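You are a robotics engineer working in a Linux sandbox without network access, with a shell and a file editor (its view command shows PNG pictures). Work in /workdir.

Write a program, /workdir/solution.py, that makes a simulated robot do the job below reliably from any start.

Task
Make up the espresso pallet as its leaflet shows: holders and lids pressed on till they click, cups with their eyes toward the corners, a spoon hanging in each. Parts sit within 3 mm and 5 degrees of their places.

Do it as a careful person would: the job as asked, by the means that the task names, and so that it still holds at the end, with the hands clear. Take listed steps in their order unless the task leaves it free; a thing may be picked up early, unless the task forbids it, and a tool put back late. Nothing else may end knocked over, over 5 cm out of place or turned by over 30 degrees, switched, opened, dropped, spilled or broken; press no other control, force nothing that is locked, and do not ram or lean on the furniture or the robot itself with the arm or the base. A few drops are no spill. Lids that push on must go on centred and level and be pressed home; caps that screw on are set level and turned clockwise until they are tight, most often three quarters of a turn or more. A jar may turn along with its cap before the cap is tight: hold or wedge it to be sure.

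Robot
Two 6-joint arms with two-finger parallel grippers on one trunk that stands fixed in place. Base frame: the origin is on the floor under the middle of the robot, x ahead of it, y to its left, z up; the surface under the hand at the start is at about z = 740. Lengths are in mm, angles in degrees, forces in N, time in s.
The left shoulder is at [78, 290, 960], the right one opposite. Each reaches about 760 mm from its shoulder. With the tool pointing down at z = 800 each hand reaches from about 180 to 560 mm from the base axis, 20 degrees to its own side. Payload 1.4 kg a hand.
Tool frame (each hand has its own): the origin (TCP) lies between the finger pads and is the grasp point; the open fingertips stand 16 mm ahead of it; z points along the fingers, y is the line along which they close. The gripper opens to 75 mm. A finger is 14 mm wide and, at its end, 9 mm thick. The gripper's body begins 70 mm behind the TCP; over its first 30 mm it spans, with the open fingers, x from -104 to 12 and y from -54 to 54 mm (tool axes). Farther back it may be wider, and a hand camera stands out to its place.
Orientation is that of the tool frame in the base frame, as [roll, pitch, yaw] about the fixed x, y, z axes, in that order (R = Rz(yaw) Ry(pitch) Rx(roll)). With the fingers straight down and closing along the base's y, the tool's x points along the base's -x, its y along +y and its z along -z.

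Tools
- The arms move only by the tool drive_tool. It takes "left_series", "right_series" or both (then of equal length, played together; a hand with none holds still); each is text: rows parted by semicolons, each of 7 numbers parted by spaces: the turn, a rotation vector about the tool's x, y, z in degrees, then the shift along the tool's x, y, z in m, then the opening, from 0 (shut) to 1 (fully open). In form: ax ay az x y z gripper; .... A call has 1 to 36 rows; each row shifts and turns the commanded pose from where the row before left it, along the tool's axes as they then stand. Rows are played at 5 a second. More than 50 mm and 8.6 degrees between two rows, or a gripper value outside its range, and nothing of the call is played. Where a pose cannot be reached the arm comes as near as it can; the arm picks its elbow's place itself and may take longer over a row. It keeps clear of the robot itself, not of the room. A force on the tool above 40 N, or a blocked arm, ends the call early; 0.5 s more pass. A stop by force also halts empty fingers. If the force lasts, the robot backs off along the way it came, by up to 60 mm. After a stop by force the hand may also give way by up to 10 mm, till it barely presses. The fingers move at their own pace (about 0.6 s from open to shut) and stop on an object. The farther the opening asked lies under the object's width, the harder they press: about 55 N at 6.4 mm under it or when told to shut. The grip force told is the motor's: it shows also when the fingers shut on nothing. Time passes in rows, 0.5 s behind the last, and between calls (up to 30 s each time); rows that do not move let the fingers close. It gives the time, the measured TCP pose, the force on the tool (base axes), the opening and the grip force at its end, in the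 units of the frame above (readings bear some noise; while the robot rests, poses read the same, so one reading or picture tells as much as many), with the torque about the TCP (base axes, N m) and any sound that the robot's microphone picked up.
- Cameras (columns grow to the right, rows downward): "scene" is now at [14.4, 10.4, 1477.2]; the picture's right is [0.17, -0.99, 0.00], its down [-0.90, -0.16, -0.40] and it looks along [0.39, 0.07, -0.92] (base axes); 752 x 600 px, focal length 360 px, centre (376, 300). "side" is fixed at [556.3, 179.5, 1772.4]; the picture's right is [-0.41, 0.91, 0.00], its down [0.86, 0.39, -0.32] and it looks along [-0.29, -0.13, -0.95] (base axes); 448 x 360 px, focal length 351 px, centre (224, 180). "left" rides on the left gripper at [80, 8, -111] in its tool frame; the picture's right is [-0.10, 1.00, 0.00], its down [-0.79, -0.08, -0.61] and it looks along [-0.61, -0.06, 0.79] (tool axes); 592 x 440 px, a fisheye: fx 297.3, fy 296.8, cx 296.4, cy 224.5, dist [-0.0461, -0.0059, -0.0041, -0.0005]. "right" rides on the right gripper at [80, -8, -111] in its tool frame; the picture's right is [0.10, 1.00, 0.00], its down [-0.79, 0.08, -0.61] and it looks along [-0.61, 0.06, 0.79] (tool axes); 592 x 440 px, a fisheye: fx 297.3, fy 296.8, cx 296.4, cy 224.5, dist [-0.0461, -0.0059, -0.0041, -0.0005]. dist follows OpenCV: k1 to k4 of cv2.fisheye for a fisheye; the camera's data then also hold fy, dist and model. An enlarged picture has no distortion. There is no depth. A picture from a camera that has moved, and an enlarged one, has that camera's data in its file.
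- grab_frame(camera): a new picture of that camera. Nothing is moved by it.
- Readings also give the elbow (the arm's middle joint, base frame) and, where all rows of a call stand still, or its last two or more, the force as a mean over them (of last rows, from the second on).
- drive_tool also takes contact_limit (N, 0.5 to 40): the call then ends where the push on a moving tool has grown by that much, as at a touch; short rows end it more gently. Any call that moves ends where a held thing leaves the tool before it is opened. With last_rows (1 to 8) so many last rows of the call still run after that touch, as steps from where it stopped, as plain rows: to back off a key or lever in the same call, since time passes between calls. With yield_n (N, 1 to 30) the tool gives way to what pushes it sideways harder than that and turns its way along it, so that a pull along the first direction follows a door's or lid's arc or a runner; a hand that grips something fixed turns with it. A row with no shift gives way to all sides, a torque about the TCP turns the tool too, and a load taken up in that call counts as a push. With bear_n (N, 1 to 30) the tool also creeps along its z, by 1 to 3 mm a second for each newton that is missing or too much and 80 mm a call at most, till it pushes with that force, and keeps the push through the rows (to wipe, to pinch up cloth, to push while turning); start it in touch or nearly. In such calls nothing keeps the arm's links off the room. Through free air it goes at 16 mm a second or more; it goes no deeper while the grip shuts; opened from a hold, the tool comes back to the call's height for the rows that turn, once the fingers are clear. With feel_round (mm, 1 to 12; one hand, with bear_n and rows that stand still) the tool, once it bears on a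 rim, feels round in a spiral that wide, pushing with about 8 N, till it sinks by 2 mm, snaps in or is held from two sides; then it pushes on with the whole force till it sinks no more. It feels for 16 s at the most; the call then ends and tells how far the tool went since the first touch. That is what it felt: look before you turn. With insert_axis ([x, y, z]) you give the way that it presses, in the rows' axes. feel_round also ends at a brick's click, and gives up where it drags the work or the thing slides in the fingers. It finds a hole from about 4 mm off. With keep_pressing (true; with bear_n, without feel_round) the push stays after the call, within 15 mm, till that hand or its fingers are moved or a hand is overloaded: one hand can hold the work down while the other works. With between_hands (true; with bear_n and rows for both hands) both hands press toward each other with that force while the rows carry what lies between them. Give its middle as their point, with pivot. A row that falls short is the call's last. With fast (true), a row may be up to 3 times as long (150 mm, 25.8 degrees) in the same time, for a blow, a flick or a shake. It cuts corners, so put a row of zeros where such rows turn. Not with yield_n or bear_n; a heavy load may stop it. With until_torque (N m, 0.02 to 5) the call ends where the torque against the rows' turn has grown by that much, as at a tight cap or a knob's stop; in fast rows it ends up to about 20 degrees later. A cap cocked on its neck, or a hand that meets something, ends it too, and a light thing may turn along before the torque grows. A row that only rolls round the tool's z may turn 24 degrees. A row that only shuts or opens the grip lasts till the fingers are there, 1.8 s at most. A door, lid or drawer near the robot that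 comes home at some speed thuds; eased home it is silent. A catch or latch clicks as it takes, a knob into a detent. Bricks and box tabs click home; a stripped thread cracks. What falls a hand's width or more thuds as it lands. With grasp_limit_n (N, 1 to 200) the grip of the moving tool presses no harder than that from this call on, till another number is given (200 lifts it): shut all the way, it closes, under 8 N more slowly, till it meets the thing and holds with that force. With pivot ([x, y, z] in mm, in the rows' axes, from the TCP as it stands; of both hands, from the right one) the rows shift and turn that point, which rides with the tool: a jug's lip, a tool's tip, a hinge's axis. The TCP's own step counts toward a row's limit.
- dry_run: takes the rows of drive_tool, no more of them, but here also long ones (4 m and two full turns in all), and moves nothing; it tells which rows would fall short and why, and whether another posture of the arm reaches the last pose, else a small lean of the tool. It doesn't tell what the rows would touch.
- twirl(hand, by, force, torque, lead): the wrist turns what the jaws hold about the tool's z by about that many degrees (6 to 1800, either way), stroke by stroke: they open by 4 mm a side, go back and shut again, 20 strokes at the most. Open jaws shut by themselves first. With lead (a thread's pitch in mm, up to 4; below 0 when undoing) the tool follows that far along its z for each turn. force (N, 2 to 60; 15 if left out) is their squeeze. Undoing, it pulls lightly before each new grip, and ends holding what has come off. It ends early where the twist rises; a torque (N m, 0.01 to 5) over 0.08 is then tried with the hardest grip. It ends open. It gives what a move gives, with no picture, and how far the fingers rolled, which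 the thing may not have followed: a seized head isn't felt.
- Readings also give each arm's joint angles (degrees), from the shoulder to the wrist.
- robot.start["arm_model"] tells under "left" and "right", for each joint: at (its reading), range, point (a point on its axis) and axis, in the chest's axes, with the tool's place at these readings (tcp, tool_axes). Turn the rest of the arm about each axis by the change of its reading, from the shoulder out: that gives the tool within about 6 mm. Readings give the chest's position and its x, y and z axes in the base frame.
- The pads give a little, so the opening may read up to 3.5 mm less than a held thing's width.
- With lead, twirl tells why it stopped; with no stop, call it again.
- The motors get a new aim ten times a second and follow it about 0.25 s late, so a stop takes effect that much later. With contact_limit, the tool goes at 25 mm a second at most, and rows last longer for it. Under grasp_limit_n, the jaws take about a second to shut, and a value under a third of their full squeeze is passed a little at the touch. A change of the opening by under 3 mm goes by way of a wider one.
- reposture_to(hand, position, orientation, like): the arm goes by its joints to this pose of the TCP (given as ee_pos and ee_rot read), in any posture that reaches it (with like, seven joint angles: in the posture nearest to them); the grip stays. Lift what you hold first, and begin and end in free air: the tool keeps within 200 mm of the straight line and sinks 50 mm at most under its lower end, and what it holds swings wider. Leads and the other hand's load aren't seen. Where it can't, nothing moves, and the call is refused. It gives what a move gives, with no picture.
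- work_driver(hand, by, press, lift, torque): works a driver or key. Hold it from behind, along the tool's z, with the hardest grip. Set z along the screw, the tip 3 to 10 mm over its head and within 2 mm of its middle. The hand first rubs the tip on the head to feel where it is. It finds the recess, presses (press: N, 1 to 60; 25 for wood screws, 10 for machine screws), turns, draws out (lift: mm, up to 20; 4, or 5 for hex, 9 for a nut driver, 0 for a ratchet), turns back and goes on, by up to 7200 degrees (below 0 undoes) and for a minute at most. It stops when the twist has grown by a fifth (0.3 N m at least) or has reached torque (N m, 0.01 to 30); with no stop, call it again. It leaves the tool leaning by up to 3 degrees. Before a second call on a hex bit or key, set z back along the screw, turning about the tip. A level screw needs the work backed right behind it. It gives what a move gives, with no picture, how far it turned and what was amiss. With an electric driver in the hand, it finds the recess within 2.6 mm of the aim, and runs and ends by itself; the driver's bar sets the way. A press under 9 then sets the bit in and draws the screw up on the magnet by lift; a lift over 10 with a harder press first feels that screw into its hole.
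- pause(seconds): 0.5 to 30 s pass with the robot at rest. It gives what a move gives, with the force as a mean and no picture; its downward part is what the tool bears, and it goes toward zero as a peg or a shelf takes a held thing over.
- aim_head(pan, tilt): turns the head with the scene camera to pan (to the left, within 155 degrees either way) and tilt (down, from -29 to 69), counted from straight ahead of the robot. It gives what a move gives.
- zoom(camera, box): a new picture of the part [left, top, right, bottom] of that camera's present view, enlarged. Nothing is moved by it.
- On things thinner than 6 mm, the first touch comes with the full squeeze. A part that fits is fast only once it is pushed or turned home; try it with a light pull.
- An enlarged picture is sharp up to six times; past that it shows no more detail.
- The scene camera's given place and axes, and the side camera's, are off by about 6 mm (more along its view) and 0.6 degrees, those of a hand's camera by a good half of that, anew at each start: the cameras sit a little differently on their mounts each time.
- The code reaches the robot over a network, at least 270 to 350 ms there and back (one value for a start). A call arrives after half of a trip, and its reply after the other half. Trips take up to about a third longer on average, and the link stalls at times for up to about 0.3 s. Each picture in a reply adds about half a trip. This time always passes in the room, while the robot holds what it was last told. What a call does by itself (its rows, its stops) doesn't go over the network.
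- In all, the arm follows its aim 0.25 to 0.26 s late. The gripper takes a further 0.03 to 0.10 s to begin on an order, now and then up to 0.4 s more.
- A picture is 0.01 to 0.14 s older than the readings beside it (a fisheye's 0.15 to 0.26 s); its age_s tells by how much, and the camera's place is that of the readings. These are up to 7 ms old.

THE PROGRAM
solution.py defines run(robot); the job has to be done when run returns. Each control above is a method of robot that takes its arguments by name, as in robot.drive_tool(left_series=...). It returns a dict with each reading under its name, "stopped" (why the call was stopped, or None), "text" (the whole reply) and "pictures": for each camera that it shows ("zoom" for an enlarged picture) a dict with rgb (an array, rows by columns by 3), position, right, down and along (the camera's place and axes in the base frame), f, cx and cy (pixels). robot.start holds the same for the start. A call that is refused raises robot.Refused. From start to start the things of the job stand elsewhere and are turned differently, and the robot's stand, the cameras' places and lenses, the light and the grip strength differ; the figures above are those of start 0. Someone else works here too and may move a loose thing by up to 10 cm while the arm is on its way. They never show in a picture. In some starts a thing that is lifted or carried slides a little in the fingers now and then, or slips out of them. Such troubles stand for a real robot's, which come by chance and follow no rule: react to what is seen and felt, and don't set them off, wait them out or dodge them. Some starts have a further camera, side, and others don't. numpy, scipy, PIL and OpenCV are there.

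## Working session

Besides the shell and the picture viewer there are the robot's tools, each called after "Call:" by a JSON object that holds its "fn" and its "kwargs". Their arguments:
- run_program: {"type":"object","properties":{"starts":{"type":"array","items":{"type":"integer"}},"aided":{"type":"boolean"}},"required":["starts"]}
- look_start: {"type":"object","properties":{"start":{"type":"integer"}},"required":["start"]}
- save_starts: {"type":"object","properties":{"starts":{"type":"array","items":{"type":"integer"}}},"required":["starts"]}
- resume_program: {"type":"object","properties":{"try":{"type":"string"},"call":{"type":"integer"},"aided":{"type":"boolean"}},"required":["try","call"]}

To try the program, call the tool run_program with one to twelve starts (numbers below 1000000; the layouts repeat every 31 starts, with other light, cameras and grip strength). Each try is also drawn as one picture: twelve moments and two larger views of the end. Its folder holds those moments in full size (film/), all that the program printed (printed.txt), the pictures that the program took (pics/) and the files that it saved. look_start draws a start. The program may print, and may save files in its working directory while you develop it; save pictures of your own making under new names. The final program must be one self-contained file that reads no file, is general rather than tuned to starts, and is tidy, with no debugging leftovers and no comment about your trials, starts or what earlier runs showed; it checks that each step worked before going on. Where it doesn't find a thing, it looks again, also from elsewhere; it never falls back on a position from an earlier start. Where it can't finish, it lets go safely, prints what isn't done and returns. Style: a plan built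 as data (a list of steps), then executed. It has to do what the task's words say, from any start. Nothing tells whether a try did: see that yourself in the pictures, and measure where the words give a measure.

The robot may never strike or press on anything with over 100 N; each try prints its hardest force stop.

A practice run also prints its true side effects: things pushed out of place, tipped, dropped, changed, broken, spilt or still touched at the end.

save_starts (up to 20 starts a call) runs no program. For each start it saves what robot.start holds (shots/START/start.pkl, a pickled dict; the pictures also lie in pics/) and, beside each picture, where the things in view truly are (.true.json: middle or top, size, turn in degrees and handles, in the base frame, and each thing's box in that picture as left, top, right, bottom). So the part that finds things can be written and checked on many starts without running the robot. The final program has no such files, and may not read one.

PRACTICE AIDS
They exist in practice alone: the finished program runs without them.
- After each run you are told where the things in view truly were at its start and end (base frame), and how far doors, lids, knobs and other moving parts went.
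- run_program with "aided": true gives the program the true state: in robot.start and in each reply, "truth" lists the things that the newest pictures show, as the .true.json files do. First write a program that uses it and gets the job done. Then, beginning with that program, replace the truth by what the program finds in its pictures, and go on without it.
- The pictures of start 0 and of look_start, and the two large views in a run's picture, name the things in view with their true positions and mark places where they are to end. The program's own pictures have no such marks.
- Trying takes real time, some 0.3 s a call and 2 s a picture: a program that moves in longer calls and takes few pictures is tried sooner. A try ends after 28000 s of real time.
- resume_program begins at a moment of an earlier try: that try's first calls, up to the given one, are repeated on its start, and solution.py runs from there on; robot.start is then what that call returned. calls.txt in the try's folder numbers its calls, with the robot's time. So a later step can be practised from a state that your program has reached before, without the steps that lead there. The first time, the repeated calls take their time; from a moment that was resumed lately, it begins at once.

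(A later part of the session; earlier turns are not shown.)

```bash
cd /workdir && cat src/e_find.py src/f_bench.py src/g_plan.py
```

```text
# ---------------------------------------------------------------- finding things in pictures

def grid(reach, step):
    ticks = np.arange(-round(reach / step), round(reach / step) + 1) * step
    return box(ticks, ticks, (0,))


def best_shift(picture, model, guess, reach, hiders=(), turns=(0,)):
    """The guess, shifted level by up to `reach` and turned to where the outline fits best."""
    step = max(1.0, reach / 12)
    offsets = grid(reach, step)
    gap = max(1.5, 0.8 * step * picture.scale_at(guess[:3, 3]))
    scores = np.array([picture.scan(model, guess @ turn(2, angle), offsets, hiders, gap)
                       for angle in turns]) - 0.02 * norm(offsets, axis=1) / reach
    i, j = np.unravel_index(np.argmax(scores), scores.shape)
    return shift(*offsets[j]) @ guess @ turn(2, turns[i])


def best_turn(picture, kind, pose, span, hiders=()):
    """The pose, turned by up to `span` to where the marks fit best, and how well they do."""
    poses = [pose @ turn(2, angle) for angle in np.arange(-span, span, 3.0)]
    gap = max(1.5, 0.8 * picture.scale_at(pose[:3, 3]))
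    scores = [picture.scan(kind.marks_alone, p, np.zeros((1, 3)), hiders, gap)[0] for p in poses]
    return poses[int(np.argmax(scores))], max(scores)


def candidates(picture, kind, spots, step):
    """Those of the spots, `step` apart, where a part of this kind may stand; best first."""
    spots = spots[picture.shows(picture.project(spots))]
    tiles = np.unique(spots // 200, axis=0, return_inverse=True)[1].ravel()
    half = min(kind.period / 2, 90)
    found = []
    for tile in range(tiles.max(initial=-1) + 1):
        here = spots[tiles == tile]
        middle = here.mean(0)
        gap = max(1.5, 0.7 * step * picture.scale_at(middle))
        for yaw in [0] if kind.marks else np.arange(-half, half, 6.0):
            scores = picture.scan(kind.rough or kind.body, standing(*middle, yaw), here - middle,
                                  gap=gap, samples=44)
            found += [(scores[i], standing(*here[i], yaw)) for i in np.argsort(-scores)[:120]
                      if scores[i] > 0.3]
    kept = []
    for _, pose in sorted(found, key=lambda item: -item[0]):
        if len(kept) < 16 and all(apart(pose, other) > 35 for other in kept):
            kept.append(pose)
    return kept


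def fit_standing(picture, kind, guess, reach, hiders=(), height=0.01, span=0.0):
    """Fits a part that stands level, up to `reach` from the guess and turned by up to `span`."""
    pose = best_shift(picture, kind.body, guess, reach, hiders, (0,) if kind.marks else (0, -2, 2, -4, 4))
    fit = picture.fit(kind.body, pose, (4, 4, height, 0.01, 0.01, 0.01 if kind.marks else 4), hiders,
                      max(2.5, kind.radius / 25))
    if kind.marks and fit.matched:
        pose, fit.turned = best_turn(picture, kind, fit.pose, max(span, 6), hiders)
        marked = picture.fit(kind.model, pose, (1, 1, min(1, height), 0.01, 0.01, 3), hiders, 1.5)
        fit.pose = marked.pose
    return fit


class Head:
    """The scene camera."""

    def __init__(self, robot):
        self.robot = robot
        self.lens = Picture(robot.start['pictures']['scene'])
        self.error = np.eye(4)

    def look(self, points=None, size=0.0):
        if points is None:
            data = self.robot.grab_frame(camera='scene')['pictures']['scene']
        else:
            data = self.robot.zoom(camera='scene',
                                   box=frame_round(self.lens, points, size))['pictures']['zoom']
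        picture = Picture(data)
        picture.pose = self.lens.pose = self.error @ picture.pose
        picture.blank(BOARD[0][0])
        return picture
# ---------------------------------------------------------------- what is on the bench

class Bench:
    """All that is known of the things on the bench."""

    def __init__(self, robot):
        self.head = Head(robot)
        self.parts = []
        self.board = BOARD
        self.table = None           # planes round the space that is known to be over the table

    def all_of(self, kind):
        return [part for part in self.parts if part.kind is kind]

    @property
    def plate(self):
        return self.all_of(PLATE)[0]

    def obstacles(self, *but):
        return self.board + bulk_of(part for part in self.parts if part not in but)

    def free_spots(self, kind, step):
        """Places within the arms' reach where a part of this kind could stand."""
        spots = grid(900, step) + [0, 0, kind.foot]
        spots = spots[spots[:, 0] > BOARD_EDGE[0]]
        if kind is PLATE:
            return spots[norm(spots[:, :2], axis=1) < 620]
        spots = spots[norm(spots[:, :2] - self.plate.pose[:2, 3], axis=1) < 500]
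        return spots[gaps(spots + [0, 0, 5], bulk_of(self.parts)) > 12]

    def search(self, kind, viewer, hiders=()):
        """Looks for the missing parts of this kind, and takes in those that bear a close look."""
        step = max(3.5, kind.radius / 24)
        spots = self.free_spots(kind, step)
        picture = viewer.look(spots[::50]) if kind in (PLATE, RACK) else viewer.look()
        for guess in candidates(picture, kind, spots, step):
            if len(self.all_of(kind)) == kind.count:
                break
            if kind is LEAFLET and not self.faces_plate(guess):
                continue
            close = viewer.look(apply(guess, [0, 0, kind.middle]), kind.radius + 15)
            fit = fit_standing(close, kind, guess, 2.5 * step, self.obstacles() + list(hiders),
                               height=15, span=kind.period / 2)
            if fit.score > 0.45 and fit.matched > 35 and apart(fit.pose, guess) < 6 * step:
                eye = close.pose[:3, 3]
                if kind is PLATE and viewer is self.head:
                    self.head.error = raised(self.head.error, kind.foot - fit.pose[2, 3])
                    eye = None
                self.parts.append(Part(kind, set_down(fit.pose, kind.foot, eye)))

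    def survey(self):
        """Finds the things with the scene camera, and learns how far the table goes."""
        for kind in (PLATE, HOLDER, CUP, LID, LEAFLET, RACK):
            self.search(kind, self.head)
            if not self.all_of(PLATE):
                raise Trouble('the plate is not to be seen')
        feet = [part.pose[:3, 3] for part in self.parts if part.kind is not LEAFLET]
        self.table = ConvexHull(np.vstack([box((x,), (y,), (0, 1000)) for x, y, _ in feet])).equations
        for rack in self.all_of(RACK):
            self.parts += [Part(SPOON, rack.pose @ slot, rack) for slot in RACK_SLOTS]

    def group_of(self, part):
        """The part and all that it carries."""
        return [part] + [member for other in self.parts if other.base is part
                         for member in self.group_of(other)]

    def model_of(self, part, pieces):
        """The `pieces` (a function of the kind) of the part and of all that it carries."""
        return [piece for member in self.group_of(part) for piece in
                moved(RACK_FRAME if member.kind is RACK else pieces(member.kind),
                      inv(part.pose) @ member.pose)]

    def faces_plate(self, leaflet):
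        x, y, _ = apply(inv(leaflet), self.plate.pose[:3, 3])
        inside = gaps(np.array([part.middle for part in self.parts]), moved(LEAFLET.bulk, leaflet)) < 0
        return x < -100 and abs(y) < 250 and not inside.any()


def set_down(pose, height, eye=None):
    """The pose, brought to that height: along the line of sight from `eye`, or straight."""
    way = np.array([0, 0, 1.0]) if eye is None else pose[:3, 3] - eye
    return shift(*way * (height - pose[2, 3]) / way[2]) @ pose
# ---------------------------------------------------------------- grasps and ways

HOVER = 36.0                        # the hand looks from this far over a grasp
PITCHES = (0, 8, -8, 16, -16, 24, -24, 31, 38, 45)
LIFTS = {HOLDER: 30.0, CUP: 42.0, LID: 32.0, SPOON: 82.0}       # to come clear of a seat
DROPS = (2, 9, 16, 22)              # a spoon may be let go this far over its seat
SAFE = 20.0                         # kept from all things on the way


@functools.cache
def grasp_of(kind, heading, pitch):
    """The tool in the part's frame, with the part's axis between the fingertips."""
    across = 1 + 8 * math.sin(math.radians(pitch))
    if kind is SPOON:
        return hand_pose((0, 0, 0), heading, pitch) @ shift(z=-TIP - kind.tips)
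    return hand_pose((0, 0, kind.tips + 0.7), heading, pitch) @ shift(x=-across, z=-TIP)


def headings_of(kind):
    if kind is SPOON:
        return (0, 180)
    return [h for h in range(0, 360, 15) if kind is not CUP or abs(wrap(h, 180)) <= 45]


def opening_for(kind):
    return min(FULL_OPENING, kind.width + (9 if kind is SPOON else 18))


def loose_opening(kind):
    return kind.width + (6 if kind is SPOON else 10)


def nearby(solids, pose):
    return [(solid, at) for solid, at in solids
            if norm(apply(at, solid.middle)[:2] - pose[:2, 3]) < solid.radius + 260]


@dataclass
class Move:
    """One arm takes a part with this grasp, and sets it at `offset` on `base`."""
    arm: Arm
    part: Part
    heading: float
    pitch: float
    base: Part
    offset: np.ndarray
    drop: float = 0.0               # how far over its seat it is let go
    cost: float = 0.0

    @property
    def grasp(self):
        return grasp_of(self.part.kind, self.heading, self.pitch)

    @property
    def goal(self):
        return self.offset if self.base is None else self.base.pose @ self.offset


class Planner:
    """Chooses arms, grasps and ways that keep clear of the bench's things."""

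    def __init__(self, bench, arms):
        self.bench, self.arms = bench, arms
        self.failed = []            # (arm, tool pose) that did not work

    def strain(self, arm, tool, lift):
        """How awkward it is to hold the tool there and to lift it; inf where it cannot."""
        room = arm.room(tool)
        if room > 4:
            room = min(room, arm.room(raised(tool, lift)) + 2)
        body = arm.body_room(tool) if room > 4 else -np.inf
        if body < -8 or any(arm is other and norm(to_twist(inv(pose) @ tool)) < 8
                            for other, pose in self.failed):
            return np.inf
        return 20 / room + max(0, 20 - body) / 8

    def squeeze(self, kind, tool, opening, solids):
        """How tight it is for the hand there; inf where it would touch something."""
        skin = hand_skin(opening)
        points, near = apply(raised(tool, 0 if kind is SPOON else 5), skin), skin[:, 2] > -25
        gap = gaps(points, solids, 20.0)
        least = min(gap[near].min() + (2 if kind is SPOON else 0), gap[~near].min() - 5,
                    points[~near, 2].min() - TABLE - 12)
        return 8 / least if least > 2.5 else np.inf

    def grasps(self, kind, start, solids):
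        """The ways to take a part that stands at `start`: (cost, arm, heading, pitch), best first."""
        found = []
        solids = nearby(solids, start) + moved(kind.bulk[1:] if kind is CUP else [], start)
        for arm, heading, pitch in itertools.product(self.arms, headings_of(kind), PITCHES):
            tool = start @ grasp_of(kind, heading, pitch)
            cost = self.strain(arm, tool, max(HOVER, LIFTS[kind]))
            if cost < np.inf:
                cost += self.squeeze(kind, tool, opening_for(kind), solids) + abs(pitch - 4) / 14
                cost += 3 * (kind is CUP and abs(wrap(heading)) < 90)
            if cost < np.inf:
                found.append((cost, arm, heading, pitch))
        return sorted(found, key=lambda item: item[0])

    def best_move(self, part, grasps, base, offset, solids, limit=np.inf):
        """The best move of a part to a place with one of the grasps, or None."""
        kind, best = part.kind, None
        goal = offset if base is None else base.pose @ offset
        solids = nearby(solids, goal)
        for (first, arm, heading, pitch), angle in itertools.product(grasps, range(0, 360, kind.period)):
            if first + 1 >= limit:
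                break
            tool = goal @ turn(2, angle) @ grasp_of(kind, heading, pitch)
            cost = first + self.strain(arm, tool, LIFTS[kind])
            if cost + 0.5 < limit:
                tight, drop = min((self.squeeze(kind, raised(tool, drop), loose_opening(kind), solids)
                                   + drop / 12, drop) for drop in (DROPS if kind is SPOON else (0,)))
                if cost + tight < limit:
                    limit = cost + tight
                    best = Move(arm, part, heading, pitch, base, offset @ turn(2, angle), drop, limit)
        return best

    def rests(self, part):
        """Places where the part may be set down on its way: (base, offset)."""
        bench, kind = self.bench, part.kind
        if kind is SPOON:
            hung = [spoon.base for spoon in bench.all_of(SPOON)]
            return [(cup, EYE @ shift(z=HANG)) for cup in bench.all_of(CUP) if cup not in hung]
        spots = grid(700, 25) + [0, 0, TABLE]
        spots = spots[(spots @ bench.table[:, :3].T + bench.table[:, 3]).max(1) < 0]
        room = gaps(spots + [0, 0, 12], bench.obstacles(part), 85.0)
        reach = np.hypot(spots[:, 0] - SHOULDER[0], abs(spots[:, 1]) - SHOULDER[1])
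        awkward = abs(reach - 370) / 4 + abs(spots[:, 1]) / 20 - room
        chosen = []
        for i in np.argsort(awkward):
            if room[i] > kind.radius + 14 and spots[i, 0] > 260 and len(chosen) < 6 \
                    and all(norm(spots[i] - other) > 60 for other in chosen):
                chosen.append(spots[i])
        return [(None, standing(*spot, yaw)) for spot in chosen for yaw in np.arange(0, kind.period, 30)]

    def next_move(self, parts, base, offset):
        """The move that brings one of the parts to the place, or else nearer to it."""
        best, least, grasps = None, np.inf, {}
        for part in parts:
            solids = self.bench.obstacles(part)
            grasps[part] = self.grasps(part.kind, part.pose, solids)
            best = self.best_move(part, grasps[part], base, offset, solids, least) or best
            least = best.cost if best else least
        if least < 11:
            return best
        part = min(parts, key=lambda p: grasps[p][0][0] if grasps[p] else np.inf)
        solids = self.bench.obstacles(part)
        for rest in self.rests(part):
            move = self.best_move(part, grasps[part], *rest, solids, least - 6)
            onward = move and self.best_move(part, self.grasps(part.kind, move.goal, solids), base, offset,
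                                             solids, least - move.cost - 3)
            if onward:
                best, least = move, move.cost + onward.cost + 3
            if least < 13:
                break
        return best

    def way(self, arm, goal):
        """Poses that lead up, across and down to the goal."""
        start, load = arm.pose, arm.load
        skin = hand_skin(max(arm.opening, arm.width))
        if load:
            skin = np.vstack([skin, apply(load.offset, load.kind.skin)])
        solids = self.bench.obstacles(load)

        def gap(pose):
            points = apply(pose, skin)
            return min(gaps(points, solids).min(), points[:, 2].min() - TABLE, arm.body_room(pose) + 5)

        ways = []
        for height in min(start[2, 3], goal[2, 3]) + np.array([0, 25, 50, 80, 110, 150, 190]):
            for inward in (0, 1):
                tops = [raised(pose, max(0, height - pose[2, 3])) for pose in (start, goal)]
                across = arm.swing(*tops)
                if inward:
                    middle = hand_pose((330, np.mean([top[1, 3] for top in tops]), height), -20 * arm.side)
                    across = arm.swing(tops[0], middle) + arm.swing(middle, tops[1])
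                least = min(gap(pose) for pose in across)
                up = [between(start, across[0], share) for share in (0.3, 0.6, 1)]
                down = [between(across[-1], goal, share) for share in (0.4, 0.7, 1)]
                for end, poses in ((start, up), (goal, down)):
                    tightest = min(gap(pose) for pose in poses)
                    if tightest < min(gap(end), SAFE) - 4:
                        least = min(least, tightest)
                ways.append((least, up + across + across[-1:] + down))
                if least >= SAFE:
                    return ways[-1][1]
        least, poses = max(ways, key=lambda item: item[0])
        if least < 4:
            raise Trouble(f'no clear way for the {arm.name} arm')
        return poses
```

```bash
cd /workdir && cat src/h_work.py dev/hooks.py dev/e6.py dev/build.py dev/ov.py dev/show.py dev/t_plan.py dev/lib.py; ls /tmp/*.py; ls runs
```

```text
# ---------------------------------------------------------------- the work

class Worker:
    """Carries out the steps."""

    def __init__(self, robot):
        self.bench = Bench(robot)
        self.arms = [Arm(robot, name) for name in SIDES]
        self.planner = Planner(self.bench, self.arms)

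    # ------------------------------------------------------------ going about

    def park(self, arm):
        aside = hand_pose((260, 470 * arm.side, 1000), 20 * arm.side)
        if apart(arm.pose, aside) > 40:
            arm.follow(self.planner.way(arm, aside))

    def travel(self, arm, goal):
        for other in self.arms:
            if other is not arm:
                self.park(other)
        arm.follow(self.planner.way(arm, goal))

    # ------------------------------------------------------------ looking

    def calibrate(self, arm):
        """Looks at the bench from several sides to learn how far the arm's readings are off."""
        bench = self.bench
        middle = bench.plate.pose[:3, 3]
        own = np.mean([part.middle for part in bench.parts if part.kind in (HOLDER, CUP, LID)
                       and (part.middle[1] - middle[1]) * arm.side > 0] or [middle], 0)
        shifts = []
        for point, swing, pitch, height in ((middle, 0, 5, 930), (middle, 70, 5, 900), (own, 60, 10, 920),
                                            (own, 0, 30, 930), (own, -65, 0, 900), (middle, -70, -5, 900)):
            heading = bearing(point - SHOULDER * [1, arm.side, 1]) + swing
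            view = hand_pose((max(point[0], 320), point[1], height), heading, pitch)
            self.travel(arm, arm.pose_of(arm.nearest(view)))
            picture = arm.look()
            found, score = arm.find_fingers(picture)
            if score > 0.5:
                shifts.append(found)
                arm.mount_shift = np.median(shifts, 0)
            picture.pose = arm.pose @ arm.mount(arm.errors)
            self.take_bearings(arm, picture)
        if len(arm.views) < 3:
            raise Trouble(f'the {arm.name} camera does not show the bench as it should')

    def take_bearings(self, arm, picture):
        eye = picture.pose[:3, 3]
        near = [part for part in self.bench.parts if part.kind in (PLATE, HOLDER, CUP, LID)
                and norm(part.middle - eye) < 420]
        frame = shift(*picture.on_level(picture.centre - [0, 120], TABLE))
        model = [piece for part in near for piece in moved(part.kind.body, inv(frame) @ part.pose)]
        hiders = arm.hiders() + self.bench.board
        pose = best_shift(picture, model, frame, 48 if len(arm.views) < 2 else 24, hiders, (0, -3, 3, -6, 6))
        for reach in (14, 6):
            fit = picture.fit(model, pose, (15, 15, 15, 4, 4, 4), hiders, reach)
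            pose = fit.pose
        if fit.score > 0.5 and fit.matched > 100:
            arm.calibrate(frame @ inv(pose) @ picture.pose)

    def sight(self, arm, part, reach, picture=None, span=9.0, tilt=0.5):
        """Finds a standing part anew with the hand's camera. Returns whether it was there."""
        kind, bench = part.kind, self.bench
        picture = picture or arm.look(part.middle, kind.radius + reach + 4)
        hiders = arm.hiders() + bench.obstacles(*bench.group_of(part))
        body = bench.model_of(part, lambda k: k.body)
        pose = best_shift(picture, body, part.pose, reach, hiders)
        frame = shift(*apply(pose, [0, 0, kind.middle]))
        fit = picture.fit(body, pose, (4, 4, 3, tilt, tilt, 0.01 if kind.marks else 2), hiders, 4, frame)
        if fit.score < 0.4 or fit.matched < 20:
            return False
        pose, carried = fit.pose, bench.obstacles(part)
        if kind.marks:
            pose, fit.turned = best_turn(picture, kind, pose, span, arm.hiders() + carried)
        sure = fit.turned > 0.25 or not kind.marks
        part.pose = picture.fit(bench.model_of(part, lambda k: k.whole), pose if sure else fit.pose,
                                (2, 2, 2, tilt, tilt, 2 if sure else 0.01), hiders, 1.5, frame).pose
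        return True

    def sight_all(self, arm, part, reach, focus=None):
        """Finds a part anew, and before it the thing that it stands on."""
        root = part.root
        if root is not part or focus is not None:
            focus = part.middle if focus is None else focus
            if not self.sight(arm, root, reach, arm.look(focus, 80)):
                return False
            reach = 4
        return root is part and focus is not None or self.sight(arm, part, reach)

    def sight_load(self, arm):
        """Finds how the part lies in the fingers."""
        part, kind = arm.load, arm.load.kind
        picture, hiders = arm.look(part.middle, kind.radius + 10), arm.hiders()
        frame = arm.pose @ shift(z=10)
        frame[:3, :3] = turn(2, bearing(frame[:3, 1]) - 90)[:3, :3]
        spin = 0.01 if kind.marks else 3
        fit = picture.fit(kind.body, part.pose, (3, 1.5, 3, 1, 3, spin), hiders, 4, frame)
        if fit.score < 0.4:
            raise Trouble(f'the {kind.name} is not in the fingers as it should be')
        pose = fit.pose
        if kind.marks:
            pose, fit.turned = best_turn(picture, kind, pose, 15, hiders)
        sure = fit.turned > 0.25 or not kind.marks
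        part.pose = picture.fit(kind.whole, pose if sure else fit.pose,
                                (2, 1, 2, 0.7, 2, 2 if sure else 0.01), hiders, 1.5, frame).pose

    # ------------------------------------------------------------ picking up

    def pick(self, move):
        arm, part, kind = move.arm, move.part, move.part.kind
        arm.opening = opening_for(kind)
        self.travel(arm, raised(part.pose @ move.grasp, HOVER))
        for reach, height, within in ((14, 12, 1.5), (4, 0, 0.8)):
            if not self.sight_all(arm, part, reach):
                raise Trouble(f'the {kind.name} is not where it was')
            tool = part.pose @ move.grasp
            arm.settle(raised(tool, arm.pose[2, 3] - tool[2, 3]), 2)
            arm.settle(raised(tool, height), within)
        part.rest(part.pose, arm)
        part.offset = shift(y=-part.offset[1, 3]) @ part.offset
        arm.load = part
        arm.set_opening(0)
        if not -4.5 < arm.width - kind.width < 2:
            raise Trouble(f'the fingers missed the {kind.name}')
        arm.lift(LIFTS[kind])
        self.sight_load(arm)

    # ------------------------------------------------------------ setting down

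    def line_up(self, move, height, within):
        """Brings the held part over its place by sight."""
        arm, part = move.arm, move.part
        if move.base and not self.sight_all(arm, move.base, 12, move.goal[:3, 3]):
            raise Trouble(f'the {move.base.kind.name} is not where it was')
        self.sight_load(arm)
        tool = move.goal @ inv(part.offset)
        arm.settle(raised(tool, arm.pose[2, 3] - tool[2, 3]), 2)
        arm.settle(raised(tool, height), within)

    def lower(self, move, depth):
        """Lowers the part till it touches. Returns how far it then is over its place."""
        arm, part = move.arm, move.part
        arm.heard = []
        arm.drive([raised(arm.aim, move.goal[2, 3] - depth - part.pose[2, 3])], 3, contact_limit=7)
        return part.pose[2, 3] - move.goal[2, 3]

    def press(self, arm, force):
        """Presses down till the part snaps, and eases off again. Returns whether it did."""
        depth = 0
        while 'snap' not in ' '.join(arm.heard) and arm.push < force and depth < 14:
            arm.drive([raised(arm.aim, -2)])
            depth += 2
        if depth > 2:
            arm.drive([raised(arm.aim, 0.8 * (depth - 2))], 2)
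        return 'snap' in ' '.join(arm.heard)

    def let_go(self, move):
        arm, part = move.arm, move.part
        arm.set_opening(loose_opening(part.kind))
        part.rest(move.goal, move.base)
        arm.load = None
        arm.lift(HOVER)

    def set_down(self, move):
        arm, part, kind = move.arm, move.part, move.part.kind
        self.travel(arm, raised(move.goal, LIFTS[kind]) @ inv(part.offset))
        low = {HOLDER: 9, CUP: 24, LID: 15, SPOON: 61}[kind]
        self.line_up(move, low + 2, 1.2)
        self.line_up(move, low, 0.7)
        self.lower(move, -move.drop if kind is SPOON else 5)
        if move.base and kind in (HOLDER, LID):
            self.press(arm, 28)
        self.let_go(move)
        self.sight_all(arm, part, 6)
# ---- development hooks
import pickle,time,os,traceback
np.set_printoptions(precision=1,suppress=True,linewidth=250)
LOGF=open('log.txt','w'); CALL=[0]; LAST={}; TRUTH=[[]]
def log(*a): print(f"[{CALL[0]}]",*[re.sub(r'\[ +','[',re.sub(r' +',' ',str(x))) for x in a],file=LOGF,flush=True)
class Spy:
    def __init__(s,r): s.r=r; s.start=r.start; s.Refused=r.Refused
    def __getattr__(s,n):
        f=getattr(s.r,n)
        def g(**k):
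            r=f(**k); CALL[0]+=1
            if 't' in r: LAST.update(r)
            if 'truth' in r and r.get('pictures'): TRUTH[0]=r['truth']
            odd=[l[:110] for l in r['text'].split('\n') if not re.match(r'(t|left_\w+( \w+)?|right_\w+( \w+)?|chest \w+|head pan, tilt):|\w+ joints allow|stopped in',l)]
            opts={a:b for a,b in k.items() if 'series' not in a}
            h='left' if 'left_series' in k else 'right'
            if n=='drive_tool' and (odd or opts or r['stopped'] or abs(r[h+'_ft_force'][2])>6):
                log('  drive',opts or '','F',r[h+'_ft_force'],'z',r[h+'_ee_pos'][2],'w',r[h+'_grip_width'],(r['stopped'] or '')[:100],odd or '')
            if n=='dry_run': log('  dry',r['text'][:90])
            return r
        return g
FITS=[]
_fit=Picture.fit
def _f(s,model,guess,*a,**k):
    f=_fit(s,model,guess,*a,**k); FITS.append(f); return f
Picture.fit=_f
def rel(a,b):
    t=to_twist(b@inv(a)); t[:3]=b[:3,3]-a[:3,3]; return t
def wrap_method(cls,name,fmt):
    f=getattr(cls,name)
    def g(s,*a,**k):
        n=len(FITS); pre=fmt(s,a,k,None,True); r='EXC'
        try: r=f(s,*a,**k)
        finally:
            t=fmt(s,a,k,r,pre)
            if t: log(name,t,' '.join(f'{x.score:.2f}/{x.matched}'+(f'/t{x.turned:.2f}' if x.turned else '') for x in FITS[n:][-3:]))
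        return r
    setattr(cls,name,g)
SEEN=[]
def _snap(s,arm,name,pre,post):
    SEEN.append((CALL[0],arm.name,name,arm.pose,arm.width,arm.mount(arm.errors),pre,post.copy(),[(p.kind.name,p.pose.copy()) for p in s.bench.parts],TRUTH[0]))
def _sight(s,a,k,r,pre):
    if pre is True: return a[1].pose.copy()
    _snap(s,a[0],a[1].kind.name,pre,a[1].pose)
    return f'{a[1].kind.name} {r} {a[1].pose[:3,3]} y{yaw_of(a[1].pose):.1f} t{tilt_of(a[1].pose):.1f} d{rel(pre,a[1].pose)[[0,1,2,5]]}'
wrap_method(Worker,'sight',_sight)
def _load(s,a,k,r,pre):
    L=a[0].load
    if pre is True: return L.pose.copy(),L.offset.copy()
    _snap(s,a[0],'load '+L.kind.name,pre[0],L.pose)
    return f'{L.kind.name} {r or ""} w{a[0].width} t{tilt_of(L.pose):.1f} d{rel(pre[1],L.offset)}'
wrap_method(Worker,'sight_load',_load)
wrap_method(Worker,'calibrate',lambda s,a,k,r,pre: 0 if pre is True else f'{len(a[0].views)} e {a[0].errors} m {a[0].mount_shift}')
wrap_method(Arm,'settle',lambda s,a,k,r,pre: CALL[0] if pre is True else norm(rel(a[0],s.pose)[:3])>(a[1] if len(a)>1 else 1) and f'n{CALL[0]-pre} miss {rel(a[0],s.pose)}')
wrap_method(Worker,'lower',lambda s,a,k,r,pre: 0 if pre is True else f'{rel(a[0].goal,a[0].part.pose)}')
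wrap_method(Planner,'next_move',lambda s,a,k,r,pre: 0 if pre is True else (r and r!='EXC' and f'==== {r.arm.name} {r.part.kind.name} {r.part.pose[:2,3]} h{r.heading} p{r.pitch} -> {r.goal[:3,3]} base {r.base and r.base.kind.name} drop {r.drop} cost {r.cost:.1f} t{LAST.get("t")}'))
def dump():
    pickle.dump(SEEN,open('seen.pkl','wb'))
def show_truth(name,near=None):
    log('truth',[(t['name'].split()[-1],t['centre'],t['yaw'],t['tilt']) for t in TRUTH[0] if name in t['name'] and (near is None or norm(np.array(t['centre'][:2])-near[:2])<60)])
KINDS={k.name:k for k in (HOLDER,CUP,LID,SPOON,RACK,PLATE,LEAFLET)}
class _P(pickle.Pickler):
    def persistent_id(s,o):
        if isinstance(o,Kind): return ('kind',o.name)
        if isinstance(o,Spy): return ('robot',0)
        if isinstance(o,type) and globals().get(o.__name__) is o: return ('class',o.__name__)
def save(W):
    with open(f'ck{CALL[0]}.pkl','wb') as f:
        for x in [a.lens for a in W.arms]+[W.bench.head.lens]: x.image=x.image[:2,:2]; x.grains={}; x.blanked=False
        _P(f).dump(W)
    log('checkpoint')
def load(path,robot):
    class U(pickle.Unpickler):
        def persistent_load(s,p): return KINDS[p[1]] if p[0]=='kind' else robot if p[0]=='robot' else globals()[p[1]]
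    CALL[0]=int(re.findall(r'ck(\d+)',path)[0])
    return U(open(path,'rb')).load()
def corner(i,j): return standing(i*STUD,j*STUD,0,bearing([i,j]))
def run(robot):
    try: main(Spy(robot))
    except Exception: log(traceback.format_exc()[-600:])
    dump()
def main(robot):
    if CK: W=load(CK,robot); B=W.bench
    else:
        W=Worker(robot); B=W.bench
        for a in W.arms: W.park(a)
        B.survey(); log(len(B.parts))
        for a in W.arms: W.calibrate(a)
        B.board=moved(BOARD,shift(*np.mean([a.errors[6:9] for a in W.arms],0)))
        W.got={}
    C=sorted([corner(i,j) for i,j in SIGNS],key=lambda c:(B.plate.pose@c)[0,3])
    def place(key,kind,base,offset):
        while key not in W.got:
            save(W)
            m=W.planner.next_move([p for p in B.all_of(kind) if not p.done],base,offset)
            if not m: log('NO MOVE'); return
            try: W.pick(m)
            except Trouble as t:
                log(t)
                if m.arm.load: raise
                for a in W.arms: W.park(a)
                B.parts.remove(m.part); B.search(kind,B.head); continue
            W.set_down(m); log('result',rel(m.goal,m.part.pose)); show_truth(kind.name,m.goal[:3,3])
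            if m.base is base: m.part.done=True; W.got[key]=m.part
    for k,c in enumerate(C): place(('h',k),HOLDER,B.plate,c@turn(2,45))
    for k,c in enumerate(C): place(('c',k),CUP,B.plate,c@shift(z=HOLDER_FLOOR))
    for k,c in enumerate(C): place(('l',k),LID,W.got['c',k],shift(z=LID_SEAT))
    for k in (3,2,1,0): place(('s',k),SPOON,W.got['c',k],EYE@shift(z=HANG))
    for a in W.arms: W.park(a)
    B.head.look(B.plate.middle+[0,0,50],130); show_truth('')
CK=None
import sys,glob
src=''.join(open(f).read() for f in sorted(glob.glob('/workdir/src/[a-z]_*.py')))
for f in sys.argv[1:]: src+='\n'+open(f).read()
open('/workdir/solution.py','w').write(src.rstrip('\n')+'\n')
exec(open('/workdir/dev/lib.py').read())
K={k.name:k for k in (HOLDER,CUP,LID,SPOON,RACK,PLATE,LEAFLET)}
@functools.cache
def run_pics(run):
    calls=[l.split() for l in open(f'/workdir/runs/{run}/calls.txt') if l.split() and l.split()[0].isdigit()]
    pc=[int(c[0]) for c in calls if c[3] in('zoom','grab_frame')]
    fs=sorted(glob.glob(f'/workdir/runs/{run}/pics/*.png'),key=lambda f:int(f.split('/')[-1].split('_')[0]))
    fs=[f for f in fs if not f.split('/')[-1].startswith('000')]
    return dict(zip(pc[::-1],fs[::-1]))
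@functools.cache
def seen(run): return {s[0]:s for s in pickle.load(open(f'/workdir/runs/{run}/seen.pkl','rb'))}
def pic_of(run,call):
    s=seen(run)[call]; P=loadpic(run_pics(run)[call]); P.pose=s[3]@s[5]; return P,s
def overlay(run,call,up=1):
    P,s=pic_of(run,call); k=K[s[2].split()[-1]]; H=moved(hand_model(s[4]),s[3])
    m=k.whole
    if k is PLATE: m=[q for nm,p in s[8] if abs(apply(inv(s[7]),p[:3,3])[:2]).max()<90 for q in moved(K[nm].whole,inv(s[7])@p)]
    return draw(P,m,s[7],H,up)
def bundle(make,p0,views,fixed=(),doubt=(20,20,20,3,3,3),widths=(1.5,1.,.7,.5,.4),sig=1.5):
    names=[k for k in p0 if k not in fixed]; p=dict(p0); poses=[v[1] for v in views]
    mk=lambda p:[make(p,*v[2:]) for v in views] if len(views[0])>2 else [make(p)]*len(views)
    dbs=doubt if np.ndim(doubt)==2 else [doubt]*len(views)
    for w in widths:
        ms=mk(p); E=[]
        for i,v in enumerate(views):
            P=v[0]; m=ms[i]; H_=getattr(P,'hid',()); poses[i]=P.fit(m,poses[i],dbs[i],H_,reach=w*2).pose
            o=P.outline(m,poses[i],H_); px,n=P.normals(poses[i],*o[:3]); s=P.scale_at(poses[i][:3,3]); g,c=P.edges(px,n,o[3],max(2,w*s)); k=c>.2
            E.append((px[k]+n[k]*g[k,None],n[k],c[k],px[k],s,o[0][k]))
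        from scipy.spatial import cKDTree
        def resid(m,i,pose):
            P=views[i][0]; eye=apply(inv(pose),P.pose[:3,3]); A=[];N=[]
            for solid,at in m:
                if solid.cue:
                    st=solid.step; solid.step=.15; a,t=solid.outline(apply(inv(at),eye)); solid.step=st
                    a=apply(at,a); A.append(a); N.append(t@at[:3,:3].T)
            A=np.vstack(A);N=np.vstack(N); k=cKDTree(A).query(E[i][5])[1]
            px=P.project(apply(pose,A[k])); n=unit(P.project(apply(pose,A[k]+.2*N[k]))-px)[:,::-1]*[1,-1]; n*=np.sign(np.sum(n*E[i][1],1))[:,None]
            return np.sum((px-E[i][0])*n,1)*np.sqrt(E[i][2])/E[i][4]
        r0=[resid(ms[i],i,poses[i]) for i in range(len(views))]; off=np.r_[0,np.cumsum([len(r) for r in r0])]; r=np.concatenate(r0)
        J=np.zeros((len(r),len(names)+6*len(views)))
        for j,k in enumerate(names):
            mm=mk({**p,k:p[k]+.05}); J[:,j]=((np.concatenate([resid(mm[i],i,poses[i]) for i in range(len(views))])-r)/.05).clip(-3,3)
        for i in range(len(views)):
            for j in range(6): J[off[i]:off[i+1],len(names)+6*i+j]=(resid(ms[i],i,poses[i]@from_twist(np.eye(6)[j]*.02))-r0[i])/.02
        x=np.zeros(J.shape[1]); pr=np.r_[[1/sig**2]*len(names),1/np.square(dbs).ravel()]; d0=np.r_[[p[k]-p0[k] for k in names],np.zeros(6*len(views))]
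        for it in range(8):
            W=1/(1+((r+J@x)/(w/2.5))**2)**2/.15**2; H=J.T*W@J+np.diag(pr); x=np.linalg.solve(H,-J.T*W@r-pr*d0)
        for j,k in enumerate(names): p[k]+=x[j]
        for i in range(len(views)): poses[i]=poses[i]@from_twist(x[len(names)+6*i:][:6])
    sd=np.sqrt(np.diag(inv(H)))
    print(' '.join(f'{k}={p[k]:.2f}({sd[j]:.2f})' for j,k in enumerate(names)),'med res',np.median(abs(r+J@x)).round(3))
    return p,poses
def view(run,call,but=()):
    P,s=pic_of(run,call); P.hid=moved(hand_model(s[4]+2*(s[4]<60)),s[3]); return P,s[7]
def view_in(run,call):
    P,s=pic_of(run,call); P.hid=moved(hand_model(s[4]+2*(s[4]<60)),s[3])+[q for nm,p in s[8] if nm!='leaflet' and not(nm==s[2].split()[-1] and norm(p[:3,3]-s[7][:3,3])<12) for q in moved(K[nm].bulk,p)]+BOARD; return P,s[7]
exec(open('/workdir/dev/ov.py').read())
mont([overlay(sys.argv[1],int(c)) for c in sys.argv[2:]],'/tmp/m.png',3,0.85,sys.argv[2:])
exec(open('/workdir/dev/lib.py').read())
K={k.name:k for k in (HOLDER,CUP,LID,SPOON,RACK,PLATE,LEAFLET)}
for n in map(int,sys.argv[1:]):
    F=Mosaic(n); W=Worker(F); B=W.bench; L=pickle.load(open(f'/workdir/mosaic/{n}.pkl','rb'))
    t=[t for t in truth(n) if 'plate' in t['name']][0]['centre']; d=shift(*(np.array(t[:2])-L[0][1][:2,3]))
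    B.search=lambda kind,v: B.parts.extend(Part(kind,d@p) for nm,p in L if nm==kind.name); B.survey()
    for a in W.arms: a.read=hand_pose((260,470*a.side,1000),20*a.side)
    C=sorted([standing(i*STUD,j*STUD,0,bearing([i,j])) for i,j in SIGNS],key=lambda c:(B.plate.pose@c)[0,3]); out=f'{n}'; cups=[]
    for kind in (HOLDER,CUP,LID,SPOON):
        out+=f'\n  {kind.name}:'; t0=time.process_time()
        for k,c in list(enumerate(C))[::-1 if kind is SPOON else 1]:
            base,off={HOLDER:lambda:(B.plate,c@turn(2,45)),CUP:lambda:(B.plate,c@shift(z=4)),LID:lambda:(cups[k],shift(z=68)),SPOON:lambda:(cups[k],EYE@shift(z=HANG))}[kind]()
            for _ in range(3):
                m=W.planner.next_move([p for p in B.all_of(kind) if not p.done],base,off)
                if not m: out+=' NONE'; break
                a=m.arm; out+=f' {a.name[0]}{m.heading}/{m.pitch}'+(f'/{m.drop}' if m.drop else '')+f'({m.cost:.0f})'
                try:
                    a.opening=a.width=opening_for(kind); T=raised(m.part.pose@m.grasp,HOVER); W.planner.way(a,T); a.read=raised(m.part.pose@m.grasp,LIFTS[kind]); m.part.rest(raised(m.part.pose,LIFTS[kind]),a); a.load=m.part; a.opening=a.width=kind.width
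                    T=raised(m.goal,LIFTS[kind])@m.grasp; W.planner.way(a,T); a.read=T
                except Trouble: out+='!WAY'
                a.load=None; m.part.rest(m.goal,m.base)
                if m.base is base: m.part.done=True; cups+=[m.part]*(kind is CUP); out+=';'; break
        out+=f' {time.process_time()-t0:.0f}s'
    print(out)
import sys,pickle,glob,json,time; sys.path.insert(0,'/workdir/dev')
from mont import mont
for _f in sorted(glob.glob('/workdir/src/[a-z]_*.py')): exec(compile(open(_f).read(),_f,'exec'))
np.set_printoptions(precision=2,suppress=True,linewidth=170)
def draw(P,model,pose,hiders=(),up=1,im=None,col=(255,0,0),rad=14):
    if im is None: im=cv2.resize(P.image.clip(0,255).astype(np.uint8),None,fx=up,fy=up,interpolation=cv2.INTER_CUBIC)
    pts=P.outline(model,pose,hiders)[0]
    for q in P.project(apply(pose,pts)): cv2.circle(im,tuple(int(round(((v+.5)*up-.5)*16)) for v in q),rad,col,-1,cv2.LINE_AA,4)
    return im
def crop(P,im,X,size,up=1,out=440,flip=True):
    c=(P.project(np.array(X,float))+.5)*up; w=size*P.scale_at(np.array(X,float))*up/2
    M=np.array([[out/2/w,0,out/2-c[0]*out/2/w],[0,out/2/w,out/2-c[1]*out/2/w]]); im=cv2.warpAffine(im,M,(out,out),flags=cv2.INTER_LINEAR)
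    return im[::-1,::-1] if flip else im
class Fake:
    def __init__(s,n): s.start=pickle.load(open(f'/workdir/shots/{n}/start.pkl','rb'))
def truth(n):
    seen={}
    for f in glob.glob(f'/workdir/shots/{n}/pics/*.true.json'):
        for t in json.load(open(f))['things']: seen[(t['name'],tuple(t['centre']))]=t
    return list(seen.values())
def loadpic(f):
    p=json.load(open(f.replace('.png','.json'))); p['rgb']=cv2.imread(f)[...,::-1].copy(); return Picture(p)
class Mosaic:
    def __init__(s,n):
        s.start=pickle.load(open(f'/workdir/shots/{n}/start.pkl','rb')); s.S=json.load(open(f'/workdir/mosaic/{n}.json')); s.M=cv2.imread(f'/workdir/mosaic/{n}.jpg')[...,::-1].copy(); s.im=cv2.imread(f'/workdir/mosaic/{n}_scene.png')[...,::-1].copy(); s.calls=0
    def grab_frame(s,camera): s.calls+=1; return {'pictures':{'scene':dict(s.S,rgb=s.im)}}
    def zoom(s,camera,box):
        s.calls+=1; l,t,r,b=box; k=min(752/(r-l),600/(b-t)); cx=376+k*(s.S['cx']-(l+r)/2); cy=300+k*(s.S['cy']-(t+b)/2); q=k/6
        A=np.array([[q,0,cx-.5-q*(6*s.S['cx']-.5)],[0,q,cy-.5-q*(6*s.S['cy']-.5)]])
        M=s.M if q>0.7 else cv2.GaussianBlur(s.M,(0,0),0.35/q)
        return {'pictures':{'zoom':dict(s.S,f=s.S['f']*k,cx=cx,cy=cy,rgb=cv2.warpAffine(M,A,(752,600)))}}
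/tmp/cup.py
/tmp/lid.py
/tmp/pl.py
/tmp/prof.py
/tmp/t.py
002_start2
003_start2
004_start0
004_start8
005_start8
006_start8
007_start8
008_start0
008_start1
008_start10
008_start11
008_start2
008_start3
008_start4
008_start5
008_start6
008_start7
008_start8
008_start9
009_start3
009_start9
010_start9
011_start9
012_start9
013_start3
013_start9
```

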